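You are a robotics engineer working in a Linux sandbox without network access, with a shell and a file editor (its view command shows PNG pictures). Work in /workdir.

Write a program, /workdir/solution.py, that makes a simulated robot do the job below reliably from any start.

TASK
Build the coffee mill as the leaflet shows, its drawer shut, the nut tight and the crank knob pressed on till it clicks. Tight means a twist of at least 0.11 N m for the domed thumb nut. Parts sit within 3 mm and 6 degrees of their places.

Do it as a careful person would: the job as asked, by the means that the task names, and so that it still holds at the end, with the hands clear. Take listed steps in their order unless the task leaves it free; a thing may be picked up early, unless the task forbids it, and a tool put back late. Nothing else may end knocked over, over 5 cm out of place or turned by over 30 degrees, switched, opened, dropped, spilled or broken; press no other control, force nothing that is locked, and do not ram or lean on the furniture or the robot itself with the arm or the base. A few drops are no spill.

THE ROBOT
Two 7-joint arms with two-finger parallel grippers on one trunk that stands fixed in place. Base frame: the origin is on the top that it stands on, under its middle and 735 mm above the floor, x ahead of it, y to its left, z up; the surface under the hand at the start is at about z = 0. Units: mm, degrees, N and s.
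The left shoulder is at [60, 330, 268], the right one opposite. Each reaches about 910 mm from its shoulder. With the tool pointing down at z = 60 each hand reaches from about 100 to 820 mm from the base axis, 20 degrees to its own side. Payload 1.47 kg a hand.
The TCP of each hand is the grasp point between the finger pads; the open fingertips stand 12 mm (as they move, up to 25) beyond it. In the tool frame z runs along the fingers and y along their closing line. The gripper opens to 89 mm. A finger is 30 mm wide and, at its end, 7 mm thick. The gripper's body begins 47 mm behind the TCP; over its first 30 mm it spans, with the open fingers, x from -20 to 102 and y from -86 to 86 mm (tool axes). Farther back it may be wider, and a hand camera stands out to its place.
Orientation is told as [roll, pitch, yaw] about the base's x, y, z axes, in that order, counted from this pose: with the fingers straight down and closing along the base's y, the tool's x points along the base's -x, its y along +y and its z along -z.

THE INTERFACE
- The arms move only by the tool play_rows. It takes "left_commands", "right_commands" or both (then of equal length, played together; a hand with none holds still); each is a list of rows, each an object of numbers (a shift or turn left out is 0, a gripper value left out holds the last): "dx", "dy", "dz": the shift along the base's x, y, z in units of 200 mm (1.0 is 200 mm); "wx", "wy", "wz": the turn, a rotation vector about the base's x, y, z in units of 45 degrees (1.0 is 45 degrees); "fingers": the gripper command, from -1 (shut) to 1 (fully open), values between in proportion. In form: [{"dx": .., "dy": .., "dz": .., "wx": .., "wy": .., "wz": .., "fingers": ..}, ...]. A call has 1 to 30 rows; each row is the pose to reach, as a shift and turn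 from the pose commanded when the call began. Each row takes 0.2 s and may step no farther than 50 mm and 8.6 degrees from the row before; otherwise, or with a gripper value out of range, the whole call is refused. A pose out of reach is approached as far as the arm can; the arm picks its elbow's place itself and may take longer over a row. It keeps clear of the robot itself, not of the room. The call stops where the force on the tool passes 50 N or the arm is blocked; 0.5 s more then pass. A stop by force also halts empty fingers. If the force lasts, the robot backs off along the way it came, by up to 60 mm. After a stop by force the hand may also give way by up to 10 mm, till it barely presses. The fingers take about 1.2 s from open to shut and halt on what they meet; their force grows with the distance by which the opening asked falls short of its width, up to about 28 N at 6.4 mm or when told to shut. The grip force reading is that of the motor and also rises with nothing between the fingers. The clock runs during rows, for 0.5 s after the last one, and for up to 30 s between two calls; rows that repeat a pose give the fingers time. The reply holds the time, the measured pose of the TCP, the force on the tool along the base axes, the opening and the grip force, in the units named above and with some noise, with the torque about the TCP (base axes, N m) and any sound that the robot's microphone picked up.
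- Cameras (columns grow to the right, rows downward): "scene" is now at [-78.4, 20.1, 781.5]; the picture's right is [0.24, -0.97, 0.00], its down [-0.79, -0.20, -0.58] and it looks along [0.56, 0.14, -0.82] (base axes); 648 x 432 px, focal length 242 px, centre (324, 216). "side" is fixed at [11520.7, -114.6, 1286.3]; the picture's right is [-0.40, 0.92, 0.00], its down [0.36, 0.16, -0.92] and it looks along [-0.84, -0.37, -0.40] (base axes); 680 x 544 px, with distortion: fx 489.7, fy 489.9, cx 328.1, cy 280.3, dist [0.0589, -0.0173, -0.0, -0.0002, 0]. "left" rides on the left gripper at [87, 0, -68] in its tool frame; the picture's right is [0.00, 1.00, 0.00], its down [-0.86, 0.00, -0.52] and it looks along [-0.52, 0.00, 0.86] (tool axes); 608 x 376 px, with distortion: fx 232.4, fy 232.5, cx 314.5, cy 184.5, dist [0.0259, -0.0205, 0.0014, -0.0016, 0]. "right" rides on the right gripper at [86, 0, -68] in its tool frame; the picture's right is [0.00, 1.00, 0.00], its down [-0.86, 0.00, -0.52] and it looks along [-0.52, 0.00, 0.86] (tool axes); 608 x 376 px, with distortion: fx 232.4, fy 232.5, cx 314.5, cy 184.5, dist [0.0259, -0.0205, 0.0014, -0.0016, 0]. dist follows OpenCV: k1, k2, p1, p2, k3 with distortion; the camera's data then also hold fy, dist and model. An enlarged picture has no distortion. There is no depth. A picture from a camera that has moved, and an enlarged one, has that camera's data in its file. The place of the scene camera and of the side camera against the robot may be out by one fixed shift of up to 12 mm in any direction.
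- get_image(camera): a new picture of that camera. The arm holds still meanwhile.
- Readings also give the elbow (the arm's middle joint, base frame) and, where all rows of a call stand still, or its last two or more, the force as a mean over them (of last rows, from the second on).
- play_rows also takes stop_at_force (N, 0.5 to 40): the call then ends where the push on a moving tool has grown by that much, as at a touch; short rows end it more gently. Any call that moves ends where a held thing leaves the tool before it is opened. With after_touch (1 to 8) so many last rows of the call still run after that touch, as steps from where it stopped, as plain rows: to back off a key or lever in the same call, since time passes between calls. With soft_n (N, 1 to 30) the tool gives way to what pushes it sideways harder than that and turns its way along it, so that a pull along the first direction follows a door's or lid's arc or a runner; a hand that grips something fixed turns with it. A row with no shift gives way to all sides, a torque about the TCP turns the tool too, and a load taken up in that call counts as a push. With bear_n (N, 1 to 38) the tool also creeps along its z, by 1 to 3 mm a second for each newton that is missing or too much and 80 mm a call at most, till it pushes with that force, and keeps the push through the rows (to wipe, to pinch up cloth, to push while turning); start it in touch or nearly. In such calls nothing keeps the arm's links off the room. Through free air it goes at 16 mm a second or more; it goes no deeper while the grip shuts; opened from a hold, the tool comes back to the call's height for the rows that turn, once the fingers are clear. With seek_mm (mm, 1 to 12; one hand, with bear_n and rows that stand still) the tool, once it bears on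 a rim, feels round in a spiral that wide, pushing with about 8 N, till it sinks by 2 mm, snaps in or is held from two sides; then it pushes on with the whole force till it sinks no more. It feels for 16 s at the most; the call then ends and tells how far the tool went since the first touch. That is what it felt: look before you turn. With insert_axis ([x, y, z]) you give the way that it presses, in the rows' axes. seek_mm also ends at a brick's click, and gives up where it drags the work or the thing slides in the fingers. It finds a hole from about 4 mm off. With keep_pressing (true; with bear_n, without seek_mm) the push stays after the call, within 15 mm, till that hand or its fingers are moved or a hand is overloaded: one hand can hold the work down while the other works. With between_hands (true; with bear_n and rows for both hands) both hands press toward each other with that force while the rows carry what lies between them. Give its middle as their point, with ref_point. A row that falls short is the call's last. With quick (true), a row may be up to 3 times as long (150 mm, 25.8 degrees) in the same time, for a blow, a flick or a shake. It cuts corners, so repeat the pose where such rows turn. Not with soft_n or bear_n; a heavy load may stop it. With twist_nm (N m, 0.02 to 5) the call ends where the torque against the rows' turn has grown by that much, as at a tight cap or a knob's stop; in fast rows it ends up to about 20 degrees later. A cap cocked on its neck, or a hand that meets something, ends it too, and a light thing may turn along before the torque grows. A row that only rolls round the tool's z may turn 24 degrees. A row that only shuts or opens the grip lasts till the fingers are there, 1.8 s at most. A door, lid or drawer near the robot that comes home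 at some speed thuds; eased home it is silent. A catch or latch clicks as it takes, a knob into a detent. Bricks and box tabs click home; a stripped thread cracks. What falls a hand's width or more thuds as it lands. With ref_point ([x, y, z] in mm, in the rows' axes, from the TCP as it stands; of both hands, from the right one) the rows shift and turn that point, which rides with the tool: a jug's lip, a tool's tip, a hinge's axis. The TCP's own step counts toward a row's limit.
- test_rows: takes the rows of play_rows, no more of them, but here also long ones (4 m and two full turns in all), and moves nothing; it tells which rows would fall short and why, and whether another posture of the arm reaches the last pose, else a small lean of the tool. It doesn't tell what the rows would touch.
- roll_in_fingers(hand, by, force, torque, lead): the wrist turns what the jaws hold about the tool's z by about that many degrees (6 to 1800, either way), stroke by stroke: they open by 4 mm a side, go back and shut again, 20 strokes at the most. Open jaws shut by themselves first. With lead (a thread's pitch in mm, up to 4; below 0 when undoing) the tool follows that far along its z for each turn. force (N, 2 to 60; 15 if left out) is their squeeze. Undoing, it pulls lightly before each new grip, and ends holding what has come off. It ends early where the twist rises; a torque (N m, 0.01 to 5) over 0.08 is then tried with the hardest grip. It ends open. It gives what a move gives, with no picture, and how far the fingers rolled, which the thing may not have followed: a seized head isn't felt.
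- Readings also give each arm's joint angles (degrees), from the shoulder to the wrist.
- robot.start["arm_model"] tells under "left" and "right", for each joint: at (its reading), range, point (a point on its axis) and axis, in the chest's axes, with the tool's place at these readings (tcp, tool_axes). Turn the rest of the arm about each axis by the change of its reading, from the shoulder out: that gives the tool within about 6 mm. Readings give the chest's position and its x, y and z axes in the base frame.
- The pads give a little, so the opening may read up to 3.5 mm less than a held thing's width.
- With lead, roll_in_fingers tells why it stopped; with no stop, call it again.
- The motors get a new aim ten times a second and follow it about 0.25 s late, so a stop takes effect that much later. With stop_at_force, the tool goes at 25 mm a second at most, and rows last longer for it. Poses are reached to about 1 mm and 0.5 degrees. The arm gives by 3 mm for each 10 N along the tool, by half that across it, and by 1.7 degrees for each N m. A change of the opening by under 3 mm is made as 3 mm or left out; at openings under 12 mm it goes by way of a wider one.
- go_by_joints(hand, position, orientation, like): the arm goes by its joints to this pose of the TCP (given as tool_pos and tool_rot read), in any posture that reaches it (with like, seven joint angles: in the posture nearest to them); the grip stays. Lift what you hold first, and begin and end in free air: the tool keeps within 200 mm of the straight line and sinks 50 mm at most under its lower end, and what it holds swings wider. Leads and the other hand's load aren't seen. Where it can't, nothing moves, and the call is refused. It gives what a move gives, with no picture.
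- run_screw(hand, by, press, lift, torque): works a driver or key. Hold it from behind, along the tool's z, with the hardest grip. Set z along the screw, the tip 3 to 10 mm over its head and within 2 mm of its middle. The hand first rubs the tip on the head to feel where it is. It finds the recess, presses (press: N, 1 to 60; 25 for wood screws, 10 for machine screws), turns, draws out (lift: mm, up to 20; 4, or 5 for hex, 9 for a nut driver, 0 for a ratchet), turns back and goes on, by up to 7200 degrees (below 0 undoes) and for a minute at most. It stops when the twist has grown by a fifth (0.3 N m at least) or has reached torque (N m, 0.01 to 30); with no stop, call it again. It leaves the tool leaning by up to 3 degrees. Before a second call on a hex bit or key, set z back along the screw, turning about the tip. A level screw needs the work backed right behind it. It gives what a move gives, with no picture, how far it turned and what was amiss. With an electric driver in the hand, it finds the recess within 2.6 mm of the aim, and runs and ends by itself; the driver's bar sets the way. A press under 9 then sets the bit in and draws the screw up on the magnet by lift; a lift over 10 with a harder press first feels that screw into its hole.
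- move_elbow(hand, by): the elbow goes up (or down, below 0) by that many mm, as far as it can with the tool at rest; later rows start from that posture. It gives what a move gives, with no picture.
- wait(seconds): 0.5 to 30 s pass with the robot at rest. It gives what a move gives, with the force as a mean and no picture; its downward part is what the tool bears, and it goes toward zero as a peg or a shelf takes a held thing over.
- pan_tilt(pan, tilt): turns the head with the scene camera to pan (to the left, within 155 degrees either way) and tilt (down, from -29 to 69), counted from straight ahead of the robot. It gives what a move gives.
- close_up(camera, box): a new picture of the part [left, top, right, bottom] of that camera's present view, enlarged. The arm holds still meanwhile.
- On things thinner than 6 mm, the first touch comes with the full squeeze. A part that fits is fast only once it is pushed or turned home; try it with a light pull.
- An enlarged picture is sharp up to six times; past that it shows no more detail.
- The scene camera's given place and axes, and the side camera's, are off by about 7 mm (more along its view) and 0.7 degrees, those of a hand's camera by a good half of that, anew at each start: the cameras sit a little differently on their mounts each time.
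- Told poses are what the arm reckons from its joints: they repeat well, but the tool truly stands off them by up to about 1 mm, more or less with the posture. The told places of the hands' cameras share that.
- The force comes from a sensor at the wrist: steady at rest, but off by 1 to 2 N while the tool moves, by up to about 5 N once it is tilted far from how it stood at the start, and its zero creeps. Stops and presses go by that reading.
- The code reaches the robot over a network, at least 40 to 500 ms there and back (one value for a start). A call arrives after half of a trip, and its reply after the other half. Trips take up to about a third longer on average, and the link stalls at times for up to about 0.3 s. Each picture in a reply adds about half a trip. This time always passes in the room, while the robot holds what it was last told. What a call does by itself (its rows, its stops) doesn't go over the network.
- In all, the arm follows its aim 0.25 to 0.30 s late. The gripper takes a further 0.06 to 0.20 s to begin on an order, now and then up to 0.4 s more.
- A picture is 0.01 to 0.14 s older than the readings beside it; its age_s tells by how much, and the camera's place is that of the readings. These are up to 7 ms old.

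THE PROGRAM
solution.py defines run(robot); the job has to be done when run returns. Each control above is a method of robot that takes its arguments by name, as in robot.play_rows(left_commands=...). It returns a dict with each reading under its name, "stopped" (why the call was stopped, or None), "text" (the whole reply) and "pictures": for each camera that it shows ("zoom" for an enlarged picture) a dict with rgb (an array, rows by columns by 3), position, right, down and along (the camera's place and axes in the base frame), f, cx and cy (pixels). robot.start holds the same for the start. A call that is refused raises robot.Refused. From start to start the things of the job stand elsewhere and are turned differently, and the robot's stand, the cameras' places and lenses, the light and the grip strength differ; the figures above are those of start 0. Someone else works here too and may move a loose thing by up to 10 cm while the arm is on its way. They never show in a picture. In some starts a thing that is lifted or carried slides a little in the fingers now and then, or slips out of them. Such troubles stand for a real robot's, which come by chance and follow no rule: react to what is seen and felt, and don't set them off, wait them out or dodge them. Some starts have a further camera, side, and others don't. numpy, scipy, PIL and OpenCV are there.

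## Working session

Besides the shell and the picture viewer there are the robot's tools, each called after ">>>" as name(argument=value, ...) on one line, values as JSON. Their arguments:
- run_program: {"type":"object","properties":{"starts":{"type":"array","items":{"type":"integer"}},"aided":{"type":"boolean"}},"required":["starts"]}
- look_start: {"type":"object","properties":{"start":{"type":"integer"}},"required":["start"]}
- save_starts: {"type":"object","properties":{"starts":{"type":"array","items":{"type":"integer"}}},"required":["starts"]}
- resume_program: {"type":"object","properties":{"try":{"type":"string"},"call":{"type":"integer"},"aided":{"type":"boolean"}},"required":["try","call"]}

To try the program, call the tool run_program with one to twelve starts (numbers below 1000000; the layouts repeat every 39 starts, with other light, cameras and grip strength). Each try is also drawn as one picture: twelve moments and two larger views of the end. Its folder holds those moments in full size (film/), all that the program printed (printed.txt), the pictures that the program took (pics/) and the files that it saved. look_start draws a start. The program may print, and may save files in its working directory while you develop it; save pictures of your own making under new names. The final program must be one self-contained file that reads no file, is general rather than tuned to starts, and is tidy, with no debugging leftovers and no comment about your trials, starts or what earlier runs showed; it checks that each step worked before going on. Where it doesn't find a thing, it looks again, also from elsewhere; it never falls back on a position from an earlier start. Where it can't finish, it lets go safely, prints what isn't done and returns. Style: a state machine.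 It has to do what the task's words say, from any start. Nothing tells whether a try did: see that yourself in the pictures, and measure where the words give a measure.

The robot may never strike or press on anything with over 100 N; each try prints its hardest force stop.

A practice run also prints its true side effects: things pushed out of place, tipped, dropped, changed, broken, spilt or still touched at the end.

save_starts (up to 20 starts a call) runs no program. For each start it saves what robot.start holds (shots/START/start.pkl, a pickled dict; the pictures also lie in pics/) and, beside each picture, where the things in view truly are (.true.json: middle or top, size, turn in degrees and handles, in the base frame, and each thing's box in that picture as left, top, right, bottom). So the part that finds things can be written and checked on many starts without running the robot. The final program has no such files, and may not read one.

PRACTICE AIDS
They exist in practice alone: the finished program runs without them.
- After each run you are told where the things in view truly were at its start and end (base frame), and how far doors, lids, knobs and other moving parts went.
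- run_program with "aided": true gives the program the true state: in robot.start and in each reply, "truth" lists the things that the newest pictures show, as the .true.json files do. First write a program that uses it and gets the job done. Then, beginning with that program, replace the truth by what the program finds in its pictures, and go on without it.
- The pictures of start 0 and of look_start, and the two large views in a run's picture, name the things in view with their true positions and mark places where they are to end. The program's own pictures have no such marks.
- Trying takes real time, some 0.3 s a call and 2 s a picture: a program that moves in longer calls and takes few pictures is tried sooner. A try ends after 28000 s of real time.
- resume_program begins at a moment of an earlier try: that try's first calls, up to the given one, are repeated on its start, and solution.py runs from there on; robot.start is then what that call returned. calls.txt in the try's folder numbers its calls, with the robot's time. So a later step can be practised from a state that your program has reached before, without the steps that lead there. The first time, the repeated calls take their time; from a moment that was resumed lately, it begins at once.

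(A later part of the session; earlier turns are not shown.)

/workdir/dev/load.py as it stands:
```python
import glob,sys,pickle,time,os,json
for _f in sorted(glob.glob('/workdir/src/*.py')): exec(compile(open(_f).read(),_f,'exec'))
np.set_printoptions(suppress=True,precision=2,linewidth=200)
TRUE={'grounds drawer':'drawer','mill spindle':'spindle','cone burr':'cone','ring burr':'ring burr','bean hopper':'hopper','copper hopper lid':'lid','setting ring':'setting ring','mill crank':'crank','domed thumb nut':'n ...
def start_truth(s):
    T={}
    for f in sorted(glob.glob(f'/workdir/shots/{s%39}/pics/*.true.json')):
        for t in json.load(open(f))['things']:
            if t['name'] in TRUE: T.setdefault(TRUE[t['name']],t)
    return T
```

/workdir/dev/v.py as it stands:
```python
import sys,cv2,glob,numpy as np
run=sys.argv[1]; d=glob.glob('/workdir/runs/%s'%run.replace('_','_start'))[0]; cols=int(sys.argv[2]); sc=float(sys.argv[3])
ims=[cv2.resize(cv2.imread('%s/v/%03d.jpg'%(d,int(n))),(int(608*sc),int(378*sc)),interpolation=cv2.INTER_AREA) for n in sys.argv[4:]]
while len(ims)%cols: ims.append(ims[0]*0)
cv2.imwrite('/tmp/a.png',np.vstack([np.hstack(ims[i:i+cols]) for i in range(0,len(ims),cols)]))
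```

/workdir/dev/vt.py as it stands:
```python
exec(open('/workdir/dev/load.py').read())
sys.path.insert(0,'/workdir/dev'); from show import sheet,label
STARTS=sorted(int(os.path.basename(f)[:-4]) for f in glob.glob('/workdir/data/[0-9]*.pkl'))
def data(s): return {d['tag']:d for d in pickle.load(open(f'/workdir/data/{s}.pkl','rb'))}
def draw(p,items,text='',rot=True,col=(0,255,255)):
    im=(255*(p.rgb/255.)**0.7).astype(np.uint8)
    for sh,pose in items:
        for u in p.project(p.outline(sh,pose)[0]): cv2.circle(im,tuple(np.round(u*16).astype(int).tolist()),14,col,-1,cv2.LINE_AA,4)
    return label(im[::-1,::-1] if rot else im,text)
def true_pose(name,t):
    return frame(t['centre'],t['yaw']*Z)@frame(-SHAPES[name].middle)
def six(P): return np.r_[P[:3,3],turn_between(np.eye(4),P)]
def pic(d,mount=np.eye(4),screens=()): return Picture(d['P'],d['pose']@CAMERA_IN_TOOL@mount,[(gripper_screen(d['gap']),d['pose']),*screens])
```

```bash
cd /workdir && cat src/f_vision.py && cat src/d_kit.py
```

```text
# ---------------------------------------------------------------- pictures

LYING = (3, 3, 0.1, 0.1, 0.1, 5)
LEANING = (4, 4, 5, 12, 12, 6)


def sample(image, pixels):
    """The image's values at pixels of the shape (rows, columns, 2)."""
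    return cv2.remap(image, pixels.astype(np.float32), None, cv2.INTER_LINEAR, borderMode=cv2.BORDER_REPLICATE)


def blurred(image, sigma):
    return cv2.GaussianBlur(image, (0, 0), sigma)


class Picture:
    """An undistorted picture, taken from `pose`. `screens` are shapes, with their poses, that may hide things."""

    def __init__(self, data, pose, screens=()):
        self.rgb, self.pose, self.screens = data['rgb'].astype(np.float32), pose, list(screens)
        self.focal, self.centre = data['f'], np.array([data['cx'], data['cy']]) - 0.5
        self.shades = blurred(np.sqrt(self.rgb + 4), 0.8)

    def project(self, points):
        local = carry(inverse(self.pose), points)
        return self.focal * local[..., :2] / np.maximum(local[..., 2:], 1) + self.centre

    def contains(self, pixels, margin=4):
        return ((pixels > margin) & (pixels < np.array(self.rgb.shape[1::-1]) - margin)).all(-1)

    def scale(self, point):
        """Pixels to the millimetre at this point."""
        return self.focal / norm(point - self.pose[:3, 3])

    def shows(self, points):
        shown = self.contains(self.project(points))
        for shape, pose in self.screens:
            local, eye = carry(inverse(pose), points), carry(inverse(pose), self.pose[:3, 3])
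            near = shown & (norm(np.cross(unit(local - eye), shape.middle - eye)) < shape.radius)
            if near.any():
                shown[near] = ~shape.hides(eye, local[near])
        return shown

    def covered(self, height):
        """The pixels that show a screen which stands higher than that."""
        cover = np.zeros(self.rgb.shape[:2], np.uint8)
        cover[0, 0] = 1
        for screen, pose in self.screens:
            for corners in (carry(pose, solid.corners) for solid in screen.solids):
                if corners[:, 2].max() > height:
                    cv2.fillConvexPoly(cover, cv2.convexHull(self.project(corners).astype(np.int32)), 1)
        return cover > 0

    def outline(self, shape, pose):
        """The samples of the outline that are in view, and the edges' runs there."""
        points, runs = shape.outline(carry(inverse(pose), self.pose[:3, 3]))
        points, runs = carry(pose, points), runs @ pose[:3, :3].T
        shown = self.shows(points)
        return points[shown], runs[shown]

    def normals(self, points, runs):
        """The normals of these runs in the picture, and their lengths in pixels."""
        runs = self.project(points + runs / 2) - self.project(points - runs / 2)
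        return unit(runs) @ [[0, -1], [1, 0]], norm(runs)

    def contrast(self, points, normals, lengths, reach):
        """The strength of the edge across each normal, at whole pixels from -reach to reach."""
        steps, tangents = np.arange(-reach - 1, reach + 2), normals @ [[0, 1], [-1, 0]]
        lines = self.project(points)[:, None] + normals[:, None] * steps[:, None]
        along = (tangents * np.maximum(lengths, 4)[:, None])[:, None]
        shades = np.mean([sample(self.shades, lines + share * along) for share in (-0.5, -0.25, 0, 0.25, 0.5)], 0)
        return norm(shades[:, 2:] - shades[:, :-2])

    @cached_property
    def tints(self):
        """Hue (red over green) and lightness against those of the felt, which is the greenest thing in view."""
        logs = np.log(blurred(self.rgb, 1.3) + 6)
        hue, light = logs[..., 0] - logs[..., 1], logs[..., 1]
        felt = hue <= np.percentile(hue, 6)
        return np.dstack([hue - np.median(hue[felt]), light - np.median(light[felt])])

    @cached_property
    def whiteness(self):
        return np.log(blurred(self.rgb[..., 2], 1.0) + 20)

    def tone_map(self, tone):
        """How well each pixel suits a part of this tone; from 0 to 1."""
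        hue, light = self.tints[..., 0], self.tints[..., 1]
        warm, dark = np.clip((hue - 0.12) / 0.1, 0, 1), np.clip((-light - 0.3) / 0.3, 0, 1)
        pale = warm * np.clip((0.6 - hue) / 0.15, 0, 1)
        return {'warm': warm, 'red': np.clip((hue - 0.4) / 0.15, 0, 1), 'dark': np.maximum(dark, 0.5 * pale),
                'steel': np.maximum(pale, 0.6 * dark)}[tone]

    def edge_maps(self, slack):
        """For eight directions of the normal, how clear an edge lies within `slack` pixels; from 0 to 1."""
        across, down = (cv2.Sobel(self.shades, -1, *order, scale=0.25) for order in ((1, 0), (0, 1)))
        disc, maps = cv2.getStructuringElement(cv2.MORPH_ELLIPSE, (2 * int(slack) + 1,) * 2), []
        offsets = np.mgrid[-6:7, -6:7]
        for angle in np.arange(8) * np.pi / 8:
            cos, sin = np.cos(angle), np.sin(angle)
            streak = np.exp(-(offsets[1] * cos + offsets[0] * sin) ** 2 / 0.6 - (offsets ** 2).sum(0) / 18)
            normal, tangent = (norm(cv2.filter2D(slope, -1, streak / streak.sum()))
                               for slope in (across * cos + down * sin, down * cos - across * sin))
            clear = np.clip((normal - 1.5 * tangent - 0.3) / 0.9, 0, 1).astype(np.float32)
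            maps.append(blurred(cv2.dilate(clear, disc), 0.4 + 0.4 * slack))
        return np.array(maps)

    def pixels(self, points, shifts):
        """Row and column of each point after each shift; the picture's corner stands for all that is outside."""
        local = np.float32(carry(inverse(self.pose), points)) + np.float32(shifts @ self.pose[:3, :3])[:, None]
        columns, rows = (self.focal * local[..., i] / local[..., 2] + float(self.centre[i] + 0.5) for i in (0, 1))
        inside = (rows >= 0) & (rows < self.rgb.shape[0]) & (columns >= 0) & (columns < self.rgb.shape[1])
        return (rows * inside).astype(int), (columns * inside).astype(int)

    def likeness(self, maps, points, runs, shifts):
        """How well the edge maps match an outline after each shift."""
        normals, lengths = self.normals(points, runs)
        directions = np.round(heading(normals) / 22.5).astype(int) % 8
        return maps[(directions, *self.pixels(points, shifts))] @ lengths / (lengths.sum() + 1e-6)

    def mirror_likeness(self, pose, shifts):
        """How well the picture shows the nut's dome after each shift."""
        centre = carry(pose, DOME_CENTRE)
        view = unit(self.pose[:3, 3] - centre)
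        side = unit(np.cross(view, X))
        axes = np.array([side, np.cross(view, side), view])
        return np.maximum(self.mirrored_felt(centre, axes, shifts), self.mirrored_lamps(centre, axes, shifts))

    def mirrored_felt(self, centre, axes, shifts):
        """A dome on the felt is green where it mirrors the felt, and only there."""
        disc = grid(*[np.linspace(-1.35, 1.35, 19)] * 2) @ axes[:2]
        disc, view = disc[norm(disc) < 1.36], axes[2]
        facing = np.sqrt(np.maximum(1 - norm(disc) ** 2, 0))
        rise = 2 * facing * (disc[:, 2] + facing * view[2]) - view[2]
        shines = np.clip(rise / 0.3 + 1.5, 0, 1)
        seen = np.clip((self.tints[..., 0][self.pixels(centre + DOME_RADIUS * disc, shifts)] - 0.15) / 0.12, 0, 1)
        return 1.1 * seen @ (shines / shines.sum() - (1 - shines) / (1 - shines).sum())

    def mirrored_lamps(self, centre, axes, shifts):
        """Wherever a dome stands, it is whiter than all round it where it mirrors the ceiling."""
        spot = centre + DOME_RADIUS * unit(axes[2] + Z)
        circle = np.array([spin[:2, 0] for spin in over(Z, *range(0, 360, 30))]) @ axes[:2]
        inner, outer = (self.whiteness[self.pixels(spot + ring, shifts)]
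                        for ring in (np.vstack([2.2 * circle[::2], 4.4 * circle[1::2]]), 12 * circle))
        peak = np.sort(inner, 1)[:, 6:].mean(1)
        return np.minimum(1.15 * (peak - outer.max(1)), 0.65 * (inner.mean(1) - outer.mean(1))).clip(max=0.85)

    def agreement(self, shape, pose):
        """The share of the visible outline that lies on edges of the picture; rare directions count for more."""
        points, runs = self.outline(shape, pose)
        normals, lengths = self.normals(points, runs)
        if not len(points):
            return 0.0
        near = int(0.35 * self.scale(pose[:3, 3])) + 1
        strength = self.contrast(points, normals, lengths, 3 * near + 2)
        on_edge = strength[:, 2 * near + 2:4 * near + 3].max(1)
        directions = np.round(heading(normals) / 45).astype(int) % 4
        weights = lengths / np.sqrt(np.bincount(directions, lengths)[directions] + 1e-6)
        return np.clip((on_edge - 1.2 * np.median(strength, 1) - 0.1) / 0.4, 0, 1) @ weights / weights.sum()

    def edge_errors(self, shape, pose, reach):
        """How far the picture's edges lie off the outline, in pixels: the points, the errors, their weights and
        how they change with a shift of each point."""
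        points, runs = self.outline(shape, pose)
        normals, lengths = self.normals(points, runs)
        if not len(points):
            return points, lengths, lengths, points
        reach = int(reach * self.scale(pose[:3, 3])) + 3
        strength = self.contrast(points, normals, lengths, reach)
        before, middle, after = strength[:, :-2], strength[:, 1:-1], strength[:, 2:]
        steps = np.arange(1 - reach, reach)
        peaks = np.where((middle > before) & (middle >= after), middle, 0)
        best = np.arange(len(points)), (np.minimum(peaks, 3) * np.exp(-(steps / reach) ** 2)).argmax(1)
        bend = (before - 2 * middle + after)[best]
        errors = steps[best[1]] + np.clip((before - after)[best] / (2 * bend - 1e-9), -1, 1)
        weights = np.clip((peaks[best] - 0.25) / 1.2, 0, 1) * np.minimum(lengths / 8, 1)
        local = carry(inverse(self.pose), points)
        slopes = np.c_[normals, -(normals * local[:, :2]).sum(1) / local[:, 2]] * self.focal / local[:, 2:]
        return points, errors, weights, slopes @ self.pose[:3, :3].T


def pose_rates(pose, points, slopes):
    """How edge errors change with a shift and a turn (degrees) of the pose along and about its own axes."""
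    return np.hstack([slopes @ pose[:3, :3], np.radians(np.cross(points - pose[:3, 3], slopes)) @ pose[:3, :3]])


def robust_step(rates, errors, weights, spread, offset, width):
    """The change of the parameters that explains most errors, held to a prior that lies `offset` behind."""
    step, stiffness = np.zeros(len(spread)), 1 / np.square(spread)
    for _ in range(6):
        trust = weights / (1 + ((errors - rates @ step) / width) ** 2)
        normal = rates.T @ (rates * trust[:, None]) + np.diag(stiffness)
        step = np.linalg.solve(normal, rates.T @ (trust * errors) - stiffness * offset)
    return step


def fit(shape, pose, picture, spread, about=None, reaches=(2, 1.5, 1, 0.6, 0.4)):
    """Moves the shape onto the picture's edges. It may be off by `spread`, along and about the axes of `about`."""
    about = frame(carry(pose, shape.middle)) if about is None else about
    within, moved = inverse(about) @ pose, np.zeros(6)
    for reach in reaches:
        points, errors, weights, slopes = picture.edge_errors(shape, about @ within, reach)
        width = 0.6 + 0.25 * reach * picture.scale(pose[:3, 3])
        step = robust_step(pose_rates(about, points, slopes), errors, weights, spread, moved, width)
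        about, moved = about @ frame(step[:3], step[3:]), moved + step
    return about @ within


def seek(picture, shape, poses, shifts, spread, about=None):
    """The pose that fits best, sought at all shifts from each of the poses, and its agreement with the picture."""
    maps, found = picture.edge_maps(0.9 * picture.scale(poses[0][:3, 3])), []
    for pose in poses:
        points, runs = picture.outline(shape, pose)
        if len(points):
            every = slice(None, None, len(points) // 150 + 1)
            match = picture.likeness(maps, points[every], runs[every], shifts)
            found.append((match.max(), shifted(pose, shifts[match.argmax()])))
    fits = [fit(shape, pose, picture, spread, about) for _, pose in sorted(found, key=lambda entry: -entry[0])[:2]]
    rated = [(pose, picture.agreement(shape, pose)) for pose in fits]
    return max(rated, key=lambda entry: entry[1], default=(poses[0], 0.0))


def seek_mirror(picture, shape, pose, reach):
    """Like `seek`, for the nut: it is found by what it mirrors. From close by its edges tell its place and attitude;
    they are faint when it stands."""
    shifts = square(reach, 0.5)
    match = picture.mirror_likeness(pose, shifts)
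    pose = shifted(pose, shifts[match.argmax()])
    if match.max() < 0.45:
        return pose, 0.0
    yaws = [0] if abs(pose[2, 2]) > 0.9 else range(0, 360, 15)
    poses = [turned_about(pose, carry(pose, shape.middle), yaw * Z) for yaw in yaws]
    fitted, agreement = seek(picture, shape, poses, square(6, 1), LYING)
    if pose[2, 2] < 0.9:
        return fitted, agreement
    return (pose, min(match.max(), 1)) if picture.scale(pose[:3, 3]) < 5 else (fitted, min(agreement + 0.15, 1))


def resting(shape, turn, at, floor):
    """The pose in which the shape, so turned, lies on the floor with its middle over `at`."""
    pose = turn @ frame(-shape.middle)
    return shifted(pose, (at[0], at[1], floor - carry(pose, shape.corners)[:, 2].min()))


def grid(*axes):
    return np.stack(np.meshgrid(*axes, indexing='ij'), -1).reshape(-1, len(axes))


def square(reach, step, height=0.0):
    """Shifts over a level square, and up and down by `height`."""
    steps, levels = (step * np.arange(-int(far / step), int(far / step) + 1) for far in (reach, height))
    return grid(steps, steps, levels)


def find_board(picture):
    """The board's pose, from its felt and the easel's place on it; and how well that fits, from 0 to 1."""
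    xs, ys, near = np.arange(0, 1300, 5), np.arange(-800, 800, 5), np.arange(-520, 521, 5)
    pixels = picture.project(grid(xs, ys, [BOARD_HEIGHT])).reshape(len(xs), len(ys), 2)
    green = np.clip(2 - sample(picture.tints[..., 0], pixels) / 0.08, -1, 1) * picture.contains(pixels)
    found = []
    for yaw in range(0, 360, 2):
        local = carry(spun(-yaw * Z), grid(near, near, [0]))[:, :2]
        outside = box_distance(local, BOARD_HALF)
        easel = box_distance(local - ON_BOARD['easel'][:2, 3] - (0, 90), (212, 90)) < 0
        pattern = np.select([easel, outside < 0, outside < 40], [-1.0, 1.0, -1.0]) * np.where(outside > -40, 2, 1)
        kernel = pattern.reshape(len(near), -1) / np.abs(pattern).sum()
        match = cv2.filter2D(green, -1, kernel, borderType=cv2.BORDER_CONSTANT)
        row, column = np.unravel_index(match.argmax(), match.shape)
        found.append((match.max(), xs[row], ys[column], yaw))
    match, x, y, yaw = max(found)
    return frame((x, y, BOARD_HEIGHT), yaw * Z), match


def search(picture, part, turns, places, floor, by_tone=True):
    """Matches and poses, the best first, of a part that lies at one of the places in one of the turns."""
    shape, slack = part.shape, 1.6 * picture.scale(np.r_[places.mean(0), floor])
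    maps = np.vstack([picture.edge_maps(slack), np.maximum(picture.tone_map(part.tone), not by_tone)[None]])
    maps[:, picture.covered(floor + (1 if part.is_mirror else 0.2))] = 0.3
    probes = [shape.middle] if part.is_mirror else shape.skin[:30]
    tiles, found = np.round(places / 90), []
    for tile in np.unique(tiles, axis=0):
        offsets = np.c_[places - 90 * tile, np.zeros(len(places))][(tiles == tile).all(1)]
        for turn in turns:
            pose = resting(part.shape, turn, 90 * tile, floor)
            suits = maps[8][picture.pixels(carry(pose, probes), offsets)].mean(1)
            shifts, suits = offsets[suits > 0.4], suits[suits > 0.4]
            if not len(shifts):
                continue
            if part.is_mirror:
                match = picture.mirror_likeness(pose, shifts)
            else:
                points, runs = shape.sketch(carry(inverse(pose), picture.pose[:3, 3]))
                match = picture.likeness(maps, carry(pose, points), runs @ pose[:3, :3].T, shifts) * np.sqrt(suits)
            found.append((match.max(), shifted(pose, shifts[match.argmax()])))
    return sorted(found, key=lambda entry: -entry[0])


# ---------------------------------------------------------------- the kit

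BOARD_HALF = np.array([384.0, 274.0])
BOARD_HEIGHT = 9.0
CASE_HEIGHT = 98.0
CRANK_ARM = 78.1
SPINDLE_TIP = np.array([0, 0, 109.0])
PIN_TIP = np.array([CRANK_ARM, 0, 25])
DOME_CENTRE, DOME_RADIUS = np.array([0, 0, 9.6]), 11.4
DRAWER_KNOB = np.array([0, -25.6, 25])

ON_BOARD = {'board': np.eye(4), 'rim': np.eye(4), 'easel': frame((0, 75, 0)), 'stand': frame((-160, 0, 0)),
            'rests': frame((266.5, -140, 0)), 'case': frame((0, -45, 0)), 'spindle': frame((-160, 0, 18))}
CASE_TOP = Shape(Block((-60, 60), (-58, 58), (90.4, 98)),
                 Turned([(20.6, 98), (20.62, 98), (20.62, 98.02), (20.6, 98.02)]))
FIXTURES = {
    'table': Shape(Block((0, 1300), (-800, 800), (-50, 0)), spacing=2000),
    'board': Shape(Block((-390, 390), (-280, 280), (-50, 0)), spacing=2000),
    'rim': Shape(*(Block(xs, ys, (-BOARD_HEIGHT, 0.4), side)
                   for xs, ys in (((384, 390), (-280, 280)), ((-384, 384), (274, 280))) for side in over(Z, 0, 180)),
                 spacing=12),
    'easel': Shape(Block((-212, 212), (0, 6), (0, 300), spun(-27 * X)), Block((-212, 212), (0, 195), (0, 4)),
                   Block((-132, 132), (-20, 0), (0, 190), frame(195 * Y, 31 * X)),
                   Block((-132, 132), (50, 130), (0, 100)), spacing=50),
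    'stand': Shape(*(Block((-20, 4.5), (4.5, 20), (0, 18), side) for side in over(Z, 0, 90, 180, 270))),
    'rests': Shape(*(Block((x - 4, x + 4), (-20, 20), (0, 8)) for x in (-39, 39))),
    'case': Shape(*CASE_TOP.solids, Block((-61.5, 61.5), (-53, 59.5), (0, 10)), Block((-54, 54), (-52, 52), (56, 90.4)),
                  Block((-54, -30.25), (-52, 52), (10, 56)), Block((30.25, 54), (-52, 52), (10, 56)),
                  Block((-30.25, 30.25), (44, 52), (10, 56))),
    'finished mill': Shape(Turned([(0, 0), (50, 0), (50, 160), (20, 205), (0, 205)], sides=8), spacing=2000),
    'other hand': Shape(Block((-70, 115), (-70, 70), (-310, -35)), Block((-16, 16), (-35, 35), (-35, 25)),
                        spacing=2000),
}
GROUND = ('table', 'board')


@dataclass
class Hold:
    """Where the pads may meet a part: y of the pose is their closing line, z their usual way in. The fingertips go
    `depth` beyond that point, or fall short of that by one of `shortfalls`. The hand may tilt about the closing line
    within `tilts`, and meet the point at one of the `offsets` from the pads' middle. A hold that is not firm only
    serves to move the part about."""
    at: tuple
    width: float
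    depth: float
    yaw: float = 0.0
    roll: float = 0.0
    cost: float = 0.0
    tilts: tuple = (0, 180)
    offsets: tuple = (0, -6, 6, -11, 11)
    shortfalls: tuple = (0, 3)
    is_firm: bool = True

    @property
    def pose(self):
        return placed(pointing_down(self.yaw, 0, self.roll), self.at)


@dataclass
class Seat:
    """A part's place in the case's frame. The other figures are distances from there, back along the way in: where it
    arrives, where it first meets its guide, between which it may be let go, and within which it is past all that could
    catch it. A `centred` part sets the loose spindle upright on its way. `sag` is a point of the part and the turn
    about it by which it may tip once let go."""
    pose: np.ndarray
    guide: str
    arrive: float
    entry: float
    let_go: tuple = (0.0, 0.0)
    past: float = 5.0
    lift_cost: float = 0.25
    centred: bool = False
    is_level: bool = False
    sag: tuple = None

    @property
    def back(self):
        return -Y if self.is_level else Z

    @property
    def sags(self):
        tipped = [turned_about(np.eye(4), self.sag[0], share * self.sag[1]) for share in (0.5, 1) if self.sag]
        return [np.eye(4)] + tipped


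@dataclass
class Part:
    """`attitudes` are the turns, from upright, in which it can lie, the usual one first. `play`, `droop` and `wobble`
    tell how far it is usually off in the fingers: in mm along the pads, and in degrees about their closing line and
    toward a pad. `clarity` is the agreement with a picture that it has at the least when its pose is right."""
    shape: Shape
    seat: Seat
    holds: list
    attitudes: list
    tone: str
    is_round: bool = True
    is_mirror: bool = False
    play: float = 2.0
    droop: float = 0.15
    wobble: float = 0.02
    clarity: float = 0.7

    @property
    def leanings(self):
        """The turns in which it may lean on something."""
        if self.is_round:
            return over(Y, *np.linspace(0, 180, int(max(self.shape.radius / 2.5, 9)))[1:-1])
        return [tipped for spin in over(Z, *range(0, 360, 45)) for tipped in over(spin[:3, 0], 12, 26, 42, 60)]


PARTS = {
    'drawer': Part(
        shape=Shape(Block((-29.4, -25.9), (0, 94), (0, 43)), Block((25.9, 29.4), (0, 94), (0, 43)),
                    Block((-25.9, 25.9), (0, 3.5), (0, 43)), Block((-25.9, 25.9), (90.5, 94), (0, 43)),
                    Block((-25.9, 25.9), (3.5, 90.5), (0, 3.5)), Block((-35.8, 35.8), (-6, 0), (0, 49.5)),
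                    Turned([(0, 6), (4.2, 6), (4.2, 14), (8.8, 18), (8.8, 25.6), (0, 25.6)],
                           frame((0, 0, 25), 90 * X), 16)),
        seat=Seat(frame((0, -52, 11.8)), 'case', 115, 94, (48, 69), lift_cost=0.5, is_level=True,
                  sag=((0, 80, 0), 6 * X)),
        holds=[*(Hold((0, y, 31), 59, 8, yaw, cost=cost) for yaw in (90, 270) for y, cost in ((27, 0), (45, 6))),
               *(Hold((x, -3, 47), 6, 3, yaw, cost=40, tilts=(30, 60), offsets=(0,), is_firm=False)
                 for x in (-33.5, 33.5) for yaw in (0, 180))],
        attitudes=over(Y, 0, 90, -90, 180), tone='warm', is_round=False, play=0.05, droop=0.05, clarity=0.5),
    'spindle': Part(
        shape=Shape(Turned([(0, -16), (4, -16), (4, 0), (11, 0), (11, 3), (5, 3), (5, 91), (0, 91)], sides=24),
                    Block((-3.2, 3.2), (-3.2, 3.2), (91, 99)),
                    Turned([(0, 99), (3, 99), (3, 108), (2, 109), (0, 109)], sides=16)),
        seat=Seat(frame((0, 0, 78)), 'case', 58, 16),
        holds=[Hold((0, 0, 78), 10, 9), Hold((0, 0, 55), 10, 5, cost=2),
               Hold((0, 0, 104), 6, 4, cost=30, tilts=(0, 20), offsets=(0, -6, 6))],
        attitudes=over(Y, 94.4, 0), tone='steel', droop=1, clarity=0.6),
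    'cone': Part(
        shape=Shape(Turned([(5.5, 0), (13.5, 0), (9, 25), (5.5, 25)])),
        seat=Seat(frame((0, 0, 81)), 'spindle', 124, 106, (6, 34), centred=True),
        holds=[Hold((0, 0, 17), 22, 4, tilts=(0, 20)),
               Hold((0, 0, 11), 25.5, 7, cost=8, tilts=(30, 50), offsets=(-11, 11), shortfalls=(0,)),
               Hold((0, 0, 8), 26, 7, cost=8, tilts=(60, 60), offsets=(-14, 14)),
               Hold((0, 0, 8), 26, 5, cost=8, tilts=(70, 180))],
        attitudes=over(Y, 0, 100.2, 180), tone='dark', wobble=1),
    'ring burr': Part(
        shape=Shape(Turned([(15.5, 0), (20, 0), (20, 29.4), (19.4, 30), (14.2, 30)])),
        seat=Seat(frame((0, 0, 78)), 'case', 127, 20, (0, 14)),
        holds=[Hold((0, 0, 24), 40, 4), Hold((0, 0, 15), 40, 5, cost=2)],
        attitudes=over(Y, 0, 90, 180), tone='dark'),
    'hopper': Part(
        shape=Shape(Turned([(20.8, 0), (25, 0), (25, 11), (34.4, 18.3), (44.5, 33.5), (45.8, 44), (42.7, 44),
                            (41.3, 34.5), (32, 20.5), (20.8, 12)], sides=48)),
        seat=Seat(frame((0, 0, 98)), 'case', 110, 10),
        holds=[Hold((0, 43, 39), 5.5, 4, 0, -6), Hold((0, 43, 39), 5.5, 4, 180, 6),
               Hold((0, 0, 5), 50, 4, cost=10, tilts=(110, 180), is_firm=False)],
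        attitudes=over(Y, 0, 59.8, 180), tone='warm', droop=3, wobble=4),
    'lid': Part(
        shape=Shape(Turned([(5.6, 0), (41, 0), (41, 5.5), (46.4, 5.5), (46.4, 8.6), (13.1, 14.7), (13.1, 24),
                            (5.6, 24)], sides=48)),
        seat=Seat(frame((0, 0, 136.5)), 'spindle', 70, 50.5, past=3, centred=True),
        holds=[Hold((0, 0, 20.5), 26.2, 4)],
        attitudes=over(Y, 0, 180, 160), tone='warm'),
    'setting ring': Part(
        shape=Shape(Turned([(5.6, 0), (17, 0), (17, 7.3), (16.1, 8.2), (5.6, 8.2)])),
        seat=Seat(frame((0, 0, 160.5)), 'spindle', 46, 26.5),
        holds=[Hold((0, 0, 5.5), 34, 3.2)],
        attitudes=over(Y, 0, 90), tone='warm'),
    'crank': Part(
        shape=Shape(Block((-11, -3.7), (-11, 11), (0, 8)), Block((3.7, 11), (-11, 11), (0, 8)),
                    Block((-3.7, 3.7), (-11, -3.7), (0, 8)), Block((-3.7, 3.7), (3.7, 11), (0, 8)),
                    Block((11, 70), (-5.7, 5.7), (0, 8)),
                    Turned([(0, 0), (10, 0), (10, 8), (3.5, 8), (3.5, 25), (0, 25)], frame((CRANK_ARM, 0, 0)), 24)),
        seat=Seat(frame((0, 0, 169)), 'spindle', 38, 18, sag=((9, 0, 0), 10 * Y)),
        holds=[*(Hold((x, 0, 5.5), width, 3.2, yaw, cost=cost)
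                 for yaw in (0, 180) for x, width, cost in ((0, 22, 0), (34, 11.4, 8))),
               *(Hold((CRANK_ARM, 0, 17), 7, 5, yaw, cost=20, is_firm=False) for yaw in range(0, 360, 30))],
        attitudes=over(X, 0, 30, -30, 90, -90), tone='warm', is_round=False, droop=3, clarity=0.8),
    'nut': Part(
        shape=Shape(Turned([(0, 10), (4, 10), (4, 0), (11.2, 0), (11.2, 12), (9.5, 16), (5.3, 19), (0, 20)])),
        seat=Seat(frame((0, 0, 183)), 'spindle', 22, 4, past=2.5),
        holds=[Hold((0, 0, 9), 22.4, 5)],
        attitudes=over(Y, 0, 88, 180), tone='steel', is_mirror=True, clarity=0.6),
    'knob': Part(
        shape=Shape(Turned([(3.6, 0), (8.65, 0), (8.65, 5.6), (13.1, 19.5), (13.6, 26.2), (10.1, 35), (0.01, 35),
                            (0.01, 18), (3.6, 18)])),
        seat=Seat(frame((CRANK_ARM, 0, 178.5)), 'crank', 32, 15.5, past=8),
        holds=[Hold((0, 0, 23), 27, 8)],
        attitudes=over(Y, 77.4, 0, 180), tone='red', droop=2, wobble=3, clarity=0.6),
}
SHAPES = {**FIXTURES, **{name: part.shape for name, part in PARTS.items()}}
```

```bash
cd /workdir && cat dev/trace.py && cat dev/build.sh && cat dev/re_.py && cat dev/s.sh
```

```text
# dev only: logging, overlays and checkpoints round the real program
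import pickle,time,os,sys,traceback,glob
np.set_printoptions(suppress=True,precision=2,linewidth=250)
_T0=time.time(); _LOG=open('log.txt','w',1); _N=[0,0,0.0]; _TRUTH={}; _print=print
_TN={'grounds drawer':'drawer','mill spindle':'spindle','cone burr':'cone','ring burr':'ring burr','bean hopper':'hopper','copper hopper lid':'lid','setting ring':'setting ring','mill crank':'crank','domed thumb nut':'nut','wooden crank knob':'knob','coffee mill leaflet':'easel','inlaid mill case':'case','coffee mill board':'board'}
def log(*a): _LOG.write(' '.join(map(str,a))+'\n')
def print(*a):
    log('##',*a)
    if str(a[0]).startswith(("Not done","The coffee")): _print(str(a[0])[:60])
def _r(v,n=1): return '['+' '.join(('%.'+str(n)+'f')%x for x in np.ravel(v))+']'
def _p(P): return _r(P[:3,3])+' y%.1f t%.1f'%(heading(P[:3,0]),from_vertical(P[:3,2]))
class _Spy:
    def __init__(s,robot,start): s.r,s.Refused,s.start=robot,robot.Refused,start
    def __getattr__(s,name):
        def f(**kw):
            try: r=getattr(s.r,name)(**kw)
            except s.Refused as e: log('   REFUSED',name,e); raise
            finally: _N[0]+=1
            if 'pictures' in r and name in('close_up','get_image'):
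                _TRUTH.clear(); _TRUTH.update({_TN.get(t['name'],t['name']):t for t in r.get('truth') or []})
            if name in('play_rows','go_by_joints','roll_in_fingers') or name=='wait' and ('heard' in r['text'] or r['stopped']):
                h=kw.get('hand') or ('right' if 'right_commands' in kw else 'left'); _N[2]=r['time']
                extra=[l for l in r['text'].split('\n') if l and not l.startswith(('time','left_','right_','chest','head pan','stopped')) and 'joints allow' not in l and 'stops so far' not in l]
                st=r['stopped']; st='' if not st else 'TOUCH' if 'as much as was asked' in st else st
                log('    %d %s %s%s%s t%.0f'%(_N[0],h[0],name[:4],len(kw.get(h+'_commands',[])) or '','f' if 'stop_at_force' in kw else '',r['time']),_r(r[h+'_tool_pos']),_r(r[h+'_tool_rot'],0),'F',_r(r[h+'_force']),'g',r[h+'_finger_gap'],st,*extra)
            return r
        return f
_last={}
def _draw(pic,items,tag):
    im=(255*(pic.rgb/255.)**0.7).astype(np.uint8)
    for sh,pose in items:
        for u in pic.project(pic.outline(sh,pose)[0]): cv2.circle(im,tuple(np.round(u*16).astype(int).tolist()),14,(0,255,255),-1,cv2.LINE_AA,4)
    im=np.ascontiguousarray(im[::-1,::-1,::-1])
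    cv2.putText(im,tag,(4,18),0,.6,(0,0,0),3); cv2.putText(im,tag,(4,18),0,.6,(0,255,255),1)
    os.makedirs('v',exist_ok=True); cv2.imwrite('v/%03d.jpg'%_N[1],im)
_shoot=Eye.shoot
def _shoot2(self,*a,**k):
    p=_shoot(self,*a,**k); _N[1]+=1; _last['pic']=p; h=self.hand
    _last['ctx']=dict(rgb=p.rgb.astype(np.uint8),f=p.focal,cx=p.centre[0]+.5,cy=p.centre[1]+.5,tool=h.pose,gap=h.gap,mount=self.mount,bench=dict(self.bench),load=h.load,load_pose=h.load_pose,load_gap=h.load_gap,truth=dict(_TRUTH),side=h.side)
    os.makedirs('k',exist_ok=True); pickle.dump(_last['ctx'],open('k/%03d.pkl'%_N[1],'wb')); return p
Eye.shoot=_shoot2
def _watch(method,name_of,shape_of=None):
    f=getattr(Eye,method)
    def g(self,*a,**k):
        t=time.process_time(); before=self.hand.load_pose; out=f(self,*a,**k); pose,agr=out[:2]; name=name_of(self,a)
        world=self.hand.pose@pose if method=='load' else pose; o=''
        if method=='load': d=pose@inverse(before); o='moved %s %s'%(_r(carry(d,(0,0,20))-(0,0,20)),_r(turn_between(np.eye(4),d)))
        if name in _TRUTH: T=_TRUTH[name]; o+=' | err %s true y%s t%s'%(_r(middle_of(name,world)-T['centre']),T['yaw'],T['tilt'])
        log('  P%d %s %s %.2f'%(_N[1],method,name,agr),_p(world),o,'%.1fs'%(time.process_time()-t))
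        _draw(_last['pic'],[(shape_of or SHAPES[name],world)],'%d %s %s %.2f'%(_N[1],method,name,agr))
        pickle.dump(dict(_last['ctx'],method=method,name=name,args=a,out=out),open('k/%03d.pkl'%_N[1],'wb')); return out
    setattr(Eye,method,g)
_watch('board',lambda s,a:'rim'); _watch('case',lambda s,a:'case',CASE_TOP); _watch('spindle',lambda s,a:'spindle'); _watch('crank',lambda s,a:'crank')
_watch('load',lambda s,a:s.hand.load); _watch('seated',lambda s,a:a[0]); _watch('loose',lambda s,a:a[0])
_cand=Eye.candidates
def _cand2(self,picture,name,*a):
    out=_cand(self,picture,name,*a)
    if len(a)==1 or len(a[0])>1: log('  P%d candidates'%_N[1],name,*['%.2f %s t%.0f'%(m,_r(middle_of(name,p),0),from_vertical(p[:3,2])) for m,p in out[:4]],'true',_TRUTH.get(name,{}).get('centre'),_TRUTH.get(name,{}).get('tilt')); _draw(picture,[(SHAPES[name],p) for m,p in out[:4]],'%d candidates %s'%(_N[1],name))
    return out
Eye.candidates=_cand2
def _state(st):
    f=getattr(Job,st.name.lower())
    def g(self,*a):
        os.makedirs('c',exist_ok=True)
        class P(pickle.Pickler):
            def persistent_id(s,o): return 'robot' if o is self.robot else None
        try:
            snap=dict(state=st.name,bench=dict(self.bench),built=self.built,last_seen=self.last_seen,todo=self.todo,part=self.part,task=self.task and {**vars(self.task),'hand':self.task.hand.side},side=self.builder.side,working=self.hand.side,mount=self.eyes[self.builder].is_calibrated and self.eyes[self.builder].mount,hands={h.side:{k:v for k,v in vars(h).items() if k in('goal','load','load_pose','load_gap')} for h in self.hands},exits={h.side:p for h,p in self.exits.items()},pics=_N[1])
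            pickle.dump(snap,open('c/%04d_%s.pkl'%(_N[0],st.name),'wb'))
        except Exception as e: log('no checkpoint',e)
        log('%s %s call %d t%.0f real %.0f cpu %.0f'%(st.name,self.part,_N[0],_N[2],time.time()-_T0,time.process_time()))
        out=f(self,*a)
        if st is State.PLAN and out is State.PICK:
            t=self.task; G=self.bench[t.name]@t.grasp; Q=t.place@t.grasp
            log('  plan',t.hand.side,t.name,'final' if t.is_final else 'aside','tilt %.0f>%.0f'%tuple(np.degrees(np.arctan2(-P[2,0],-P[2,2])) for P in(G,Q)),'lift',t.lift,'w',t.width,t.opening,t.blockers,'at',_r(G[:3,3],0),'to',_r(Q[:3,3],0))
        if st is State.SURVEY: log('  survey',*['%s %s'%(n,_r(middle_of(n,self.bench[n])[:2],0)) for n in PARTS if n in self.bench])
        return out
    setattr(Job,st.name.lower(),g)
for _s in State: _state(_s)
_follow=Hand.follow; _DROP=set(); _rng=np.random.default_rng(int(os.getcwd().split('start')[-1]))
def _follow2(self,way,target):
    if self.load in _DROP and len(way)>5:
        _DROP.discard(self.load); k=int(len(way)*_rng.uniform(.25,.7)); P=self.chain.forward(way[k:k+3])[0]
        _follow(self,way[:k+1],P[0]); name,self.load=self.load,None
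        v=unit((P[-1]-P[0])[:3,3])*18; w=unit(turn_between(P[0],P[-1]))*4
        self.play([shifted(turned_about(P[0],P[0][:3,3],w*i),v*i) for i in (1,2)],self.gap+14); self.call('wait',seconds=1); self.load=name
        raise Slipped('TEST DROP of the '+name)
    return _follow(self,way,target)
Hand.follow=_follow2
def run(robot):
    if os.path.exists('/workdir/dev/drop.txt'): _DROP.update(PARTS)
    start=dict(robot.start); s=int(os.getcwd().split('start')[-1]); state=State.FIND_BOARD; ck=None
    if 'arm_model' not in start or os.path.exists('/workdir/dev/resume.txt') and start['time']>0:
        ck=[l for l in open('/workdir/dev/resume.txt').read().split() if f'start{s}/' in l][0]
        first=os.path.join(os.path.dirname(os.path.dirname(ck)),'start.pkl')
        d=pickle.load(open(first,'rb')); start={**d,**robot.wait(seconds=0.5),'pictures':d['pictures']}; _N[0]=int(os.path.basename(ck)[:4])+1
    pickle.dump(start,open('start.pkl','wb'))
    job=Job(_Spy(robot,start))
    if ck:
        c=pickle.load(open(ck,'rb')); state=State[c['state']]; job.bench.update(c['bench']); job.built.update(c['built']); job.last_seen=c['last_seen']; job.is_surveyed=True; job.todo=c['todo']; job.part=c['part']
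        H={h.side:h for h in job.hands}; job.task=c['task'] and Plan(**{**c['task'],'hand':H[c['task'].get('hand',c['side'])]}); job.builder,job.helper=sorted(job.hands,key=lambda h:h.side!=c['side']); job.hand=H[c.get('working',c['side'])]
        for k,v in c['hands'].items(): vars(H[k]).update(v)
        job.exits={H[k]:v for k,v in c['exits'].items()}
        if c['mount'] is not False and c['mount'] is not None: job.eyes[job.builder].mount=c['mount']; job.eyes[job.builder].is_calibrated=True
    if os.path.exists('/workdir/dev/until.txt'):
        n=int(open('/workdir/dev/until.txt').read()); del job.todo[max(0,n-len(STEPS)+len(job.todo)):]
    try: job.run(state)
    except Exception: log(traceback.format_exc()); _print(traceback.format_exc()[-600:])
    log('END t%.0f real %.0f cpu %.0f'%(_N[2],time.time()-_T0,time.process_time()))
#!/bin/bash
cd /workdir; cat src/*.py > solution.py
[ "$1" = clean ] || cat dev/trace.py >> solution.py
python3 -m py_compile solution.py && python3 -m pyflakes solution.py 2>/dev/null | head; wc -l solution.py
exec(open('/workdir/dev/vt.py').read())
class _H: pass
def eye_of(d):
    h=_H(); h.pose,h.gap,h.load,h.load_pose,h.load_gap,h.side=d['tool'],d['gap'],d['load'],d['load_pose'],d['load_gap'],d['side']; h.bench=Bench(d['bench'])
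    e=Eye.__new__(Eye); e.hand,e.bench,e.mount=h,h.bench,d['mount']
    def shoot(point,size,but=()): e.pic=Picture(d,h.pose@e.mount,e.screens(but)); return e.pic
    e.shoot=shoot; return e
def recs(pat,method,name=None):
    for f in sorted(glob.glob('/workdir/runs/%s/k/*.pkl'%pat)):
        d=pickle.load(open(f,'rb'))
        if d.get('method')==method and (name is None or d['name'] in name.split(',')): d['id']=f.split('/')[-3].replace('start','')+':'+f[-7:-4]; yield d
def r1(v,n=1): return '['+' '.join(('%.'+str(n)+'f')%x for x in np.ravel(v))+']'
def err(d,world):
    T=d['truth'].get(d['name'])
    return '' if not T else '%s tilt %.1f/%s yaw %.1f/%s'%(r1(middle_of(d['name'],world)-T['centre']),from_vertical(world[:3,2]),T['tilt'],heading(world[:3,0]),T['yaw'])
#!/bin/bash
# short summary of runs: troubles only
for d in /workdir/runs/$1*; do echo "== $(basename $d)"; grep '^## \|Traceback\|Error\|^END' $d/log.txt | sed 's/^## //; s/Done: put on the /+/; s/Done: /+/' | cut -c1-${2:-70} | uniq -c | sed 's/^ *1 //; s/^ *//' | tr '\n' '|'; echo; done
```

```bash
cd /workdir && grep -v '^    ' runs/046_start418/log.txt | cut -c1-220 | head -60; ls /tmp/*.py | head -50
```

```text
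LOCATE spindle call 134 t0 real 262 cpu 1
  P1 candidates spindle 0.32 [470 -120 72] t0 0.32 [413 -384 17] t94 0.32 [404 -384 17] t94 0.31 [347 -399 8] t94 true [475.0, -123.0, 71.0] 8
  P2 candidates spindle 0.34 [470 -120 72] t0 0.31 [347 -399 8] t94 0.31 [410 -384 17] t94 0.31 [380 -384 17] t94 true [475.0, -123.0, 71.0] 8
  P2 candidates spindle 0.35 [476 -132 70] t15 0.34 [395 -99 70] t165 0.32 [449 -390 20] t90 true [475.0, -123.0, 71.0] 8
  P3 candidates spindle 0.36 [626 -138 17] t94 0.36 [434 -393 8] t94 0.35 [626 -144 17] t94 0.35 [626 -132 17] t94 true [475.0, -123.0, 71.0] 8
  P4 candidates spindle 0.39 [-22 -9 8] t94 0.39 [-25 27 8] t94 0.39 [-31 -9 8] t94 0.36 [242 -390 17] t94 true [475.0, -123.0, 71.0] 8
  P5 candidates spindle 0.38 [683 -393 8] t94 0.37 [692 -390 17] t94 0.36 [713 -402 8] t94 0.35 [737 -387 17] t94 true [475.0, -123.0, 71.0] 8
  P6 candidates spindle 0.50 [71 276 8] t94 0.46 [485 -63 17] t94 0.45 [101 288 8] t94 0.45 [482 -72 17] t94 true [475.0, -123.0, 71.0] 8
  P6 candidates spindle 0.52 [479 -90 32] t75 0.48 [479 -90 28] t105 0.47 [485 -66 20] t90 true [475.0, -123.0, 71.0] 8
  P7 loose spindle 0.33 [28.8 253.8 12.0] y-150.5 t94.4  | err [-405.8 399.6 -62.6] true y-18.0 t8 0.6s
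  P8 loose spindle 0.49 [496.3 -24.1 21.0] y73.6 t94.4  | err [8.2 54.5 -53.6] true y-18.0 t8 0.6s
  P9 loose spindle 0.30 [138.6 315.4 12.0] y30.2 t94.4  | err [-376.5 415.1 -62.6] true y-18.0 t8 0.6s
  P10 loose spindle 0.55 [469.1 -119.9 21.0] y-105.2 t94.4  | err [6.3 47.9 -53.6] true y-18.0 t8 0.6s
  P11 loose spindle 0.42 [492.4 -38.7 21.0] y73.4 t94.4  | err [4.1 39.9 -53.6] true y-18.0 t8 1.2s
  P12 loose spindle 0.39 [463.9 -137.3 21.0] y-105.7 t94.4  | err [1.4 30.3 -53.6] true y-18.0 t8 1.3s
  P13 loose spindle 0.40 [497.4 -20.2 21.0] y73.7 t94.4  | err [9.4 58.3 -53.6] true y-18.0 t8 1.2s
  P15 loose spindle 0.44 [469.0 -116.7 21.0] y-98.3 t94.4  | err [0.7 52.2 -53.6] true y-18.0 t8 0.7s
  P16 loose spindle 0.42 [469.3 -128.4 35.6] y-113.0 t101.9  | err [-0.1 39.7 -44.9] true y-18.0 t8 1.2s
  P17 loose spindle 0.31 [476.4 -41.5 21.0] y92.2 t94.4  | err [3.2 35.2 -53.6] true y-18.0 t8 1.2s
  P18 loose spindle 0.50 [453.5 -109.1 77.4] y-108.9 t126.5  | err [-7.0 48.3 -21.3] true y-18.0 t8 1.2s
  P19 candidates spindle 0.57 [1103 -474 8] t94 0.46 [1031 -438 8] t94 0.44 [815 -489 62] t0 0.43 [863 -390 17] t94 true [475.0, -123.0, 71.0] 8
  P19 candidates spindle 0.61 [788 -384 44] t60 0.57 [770 -384 44] t60 0.57 [788 -384 42] t120 true [475.0, -123.0, 71.0] 8
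  P20 loose spindle 0.54 [1053.9 -462.2 12.0] y165.2 t94.4  | err [623.7 -351.0 -62.6] true y-18.0 t8 0.7s
  P21 loose spindle 0.60 [1063.2 -464.6 12.0] y-37.1 t94.4  | err [551.2 -313.6 -62.6] true y-18.0 t8 0.6s
  P22 loose spindle 0.32 [811.2 -484.1 16.0] y0.7 t0.1  | err [336.3 -361.0 -8.5] true y-18.0 t8 0.6s
  P23 loose spindle 0.49 [813.5 -392.2 21.0] y177.1 t94.4  | err [384.8 -271.5 -53.6] true y-18.0 t8 0.7s
  P24 loose spindle 0.32 [839.4 -396.2 21.0] y-8.5 t94.4  | err [318.5 -266.4 -53.6] true y-18.0 t8 1.2s
  P25 loose spindle 0.38 [819.9 -398.1 21.0] y-16.6 t94.4  | err [300.5 -261.9 -53.6] true y-18.0 t8 1.3s
  P26 loose spindle 0.37 [736.5 -370.4 21.0] y170.4 t94.4  | err [307.2 -255.1 -53.6] true y-18.0 t8 1.1s
  P28 loose spindle 0.40 [963.1 -434.4 12.0] y-156.7 t94.4  | err [530.7 -293.1 -62.6] true y-18.0 t8 0.6s
  P29 candidates spindle 0.41 [107 -357 8] t94 0.40 [-55 69 8] t94 0.40 [122 -330 8] t94 0.39 [254 -75 17] t94 true [475.0, -123.0, 71.0] 8
  P29 candidates spindle 0.51 [158 -309 32] t75 0.51 [182 -336 55] t135 0.51 [173 -321 44] t60 true [475.0, -123.0, 71.0] 8
  P30 loose spindle 0.27 [129.0 -317.3 12.0] y62.8 t94.4  | err [-367.2 -235.5 -62.6] true y-18.0 t8 0.6s
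  P31 loose spindle 0.41 [-92.2 87.9 12.0] y162.0 t94.4  | err [-523.1 196.6 -62.6] true y-18.0 t8 0.6s
  P32 loose spindle 0.24 [151.7 -267.7 21.0] y104.8 t94.4  | err [-311.4 -189.6 -53.6] true y-18.0 t8 1.1s
  P33 loose spindle 0.42 [229.3 -349.3 20.9] y-12.3 t94.4  | err [-291.0 -216.3 -53.6] true y-18.0 t8 1.1s
  P34 loose spindle 0.30 [134.2 -290.7 21.0] y146.6 t94.4  | err [-302.1 -193.2 -53.6] true y-18.0 t8 1.3s
  P35 candidates spindle 0.51 [-46 -12 8] t94 0.50 [-31 -15 8] t94 0.50 [-34 -24 8] t94 0.40 [161 -117 17] t94 true [475.0, -123.0, 71.0] 8
  P36 loose spindle 0.31 [-91.4 -5.5 12.0] y168.3 t94.4  | err [-521.1 108.1 -62.6] true y-18.0 t8 0.7s
  P37 loose spindle 0.29 [12.7 -19.1 12.0] y-1.9 t94.4  | err [-508.6 105.4 -62.6] true y-18.0 t8 0.6s
  P38 loose spindle 0.34 [-80.6 -21.4 11.9] y-179.4 t94.4  | err [-509.2 102.1 -62.6] true y-18.0 t8 0.6s
  P39 candidates spindle 0.42 [407 -396 8] t94 0.42 [317 -396 8] t94 0.42 [491 -75 17] t94 0.41 [329 -399 8] t94 true [475.0, -123.0, 71.0] 8
  P40 loose spindle 0.15 [452.7 -393.3 23.1] y76.5 t97.4  | err [-68.4 -270.5 -53.9] true y-18.0 t8 0.6s
  P41 loose spindle 0.15 [272.6 -392.2 12.0] y178.0 t94.4  | err [-156.0 -270.8 -62.6] true y-18.0 t8 0.7s
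  P42 loose spindle 0.56 [471.2 -118.6 21.0] y-113.8 t94.4  | err [14.9 46.8 -53.6] true y-18.0 t8 0.7s
  P43 loose spindle 0.14 [284.8 -392.3 12.0] y178.1 t94.4  | err [-143.9 -270.8 -62.6] true y-18.0 t8 0.7s
  P45 candidates spindle 0.47 [815 -396 8] t94 0.45 [734 -384 17] t94 0.44 [821 -396 8] t94 0.44 [809 -387 17] t94 true [475.0, -123.0, 71.0] 8
  P46 loose spindle 0.13 [858.6 -392.4 12.0] y2.1 t94.4  | err [337.2 -271.1 -62.6] true y-18.0 t8 0.7s
  P47 loose spindle 0.30 [776.1 -385.7 21.0] y-0.2 t94.4  | err [254.7 -262.6 -53.6] true y-18.0 t8 0.6s
  P48 loose spindle 0.18 [769.4 -392.3 12.0] y177.9 t94.4  | err [340.7 -271.0 -62.6] true y-18.0 t8 0.6s
  P49 loose spindle 0.26 [849.6 -385.7 21.0] y-0.2 t94.4  | err [328.3 -262.6 -53.6] true y-18.0 t8 0.6s
  P50 candidates spindle 0.49 [113 -306 62] t0 0.44 [77 -384 62] t0 0.43 [44 -396 8] t94 0.42 [161 -246 17] t94 true [475.0, -123.0, 71.0] 8
  P51 loose spindle 0.32 [116.6 -307.2 16.0] y-1.1 t0.0  | err [-358.4 -184.2 -8.5] true y-18.0 t8 0.6s
  P52 loose spindle 0.29 [76.4 -381.6 16.0] y-3.0 t0.0  | err [-398.6 -258.6 -8.5] true y-18.0 t8 0.6s
  P53 loose spindle 0.27 [92.3 -395.4 12.0] y0.1 t94.4  | err [-429.0 -272.5 -62.6] true y-18.0 t8 0.6s
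  P54 loose spindle 0.32 [162.2 -295.4 21.0] y-90.0 t94.4  | err [-312.8 -126.0 -53.6] true y-18.0 t8 0.6s
  P55 candidates spindle 0.34 [758 -399 8] t94 0.33 [929 -54 17] t94 0.32 [764 -390 17] t94 0.32 [770 -396 8] t94 true [475.0, -123.0, 71.0] 8
  P56 candidates spindle 0.51 [869 -396 8] t94 0.50 [866 -396 8] t94 0.50 [785 -396 8] t94 0.48 [866 -384 17] t94 true [475.0, -123.0, 71.0] 8
  P57 loose spindle 0.21 [822.1 -392.1 12.0] y178.2 t94.4  | err [393.4 -270.5 -62.6] true y-18.0 t8 0.7s
  P58 loose spindle 0.18 [914.3 -391.8 12.0] y1.7 t94.4  | err [392.9 -270.2 -62.6] true y-18.0 t8 0.7s
/tmp/e.py
/tmp/final_v1.py
/tmp/n.py
/tmp/sheet.py
/tmp/t.py
/tmp/t2.py
/tmp/t3.py
```

```bash
cd /workdir && cat dev/vt.py; python3 dev/v.py 046_418 3 0.9 2 6 19 62 67 73
```

```text
exec(open('/workdir/dev/load.py').read())
sys.path.insert(0,'/workdir/dev'); from show import sheet,label
STARTS=sorted(int(os.path.basename(f)[:-4]) for f in glob.glob('/workdir/data/[0-9]*.pkl'))
def data(s): return {d['tag']:d for d in pickle.load(open(f'/workdir/data/{s}.pkl','rb'))}
def draw(p,items,text='',rot=True,col=(0,255,255)):
    im=(255*(p.rgb/255.)**0.7).astype(np.uint8)
    for sh,pose in items:
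        for u in p.project(p.outline(sh,pose)[0]): cv2.circle(im,tuple(np.round(u*16).astype(int).tolist()),14,col,-1,cv2.LINE_AA,4)
    return label(im[::-1,::-1] if rot else im,text)
def true_pose(name,t):
    return frame(t['centre'],t['yaw']*Z)@frame(-SHAPES[name].middle)
def six(P): return np.r_[P[:3,3],turn_between(np.eye(4),P)]
def pic(d,mount=np.eye(4),screens=()): return Picture(d['P'],d['pose']@CAMERA_IN_TOOL@mount,[(gripper_screen(d['gap']),d['pose']),*screens])
```

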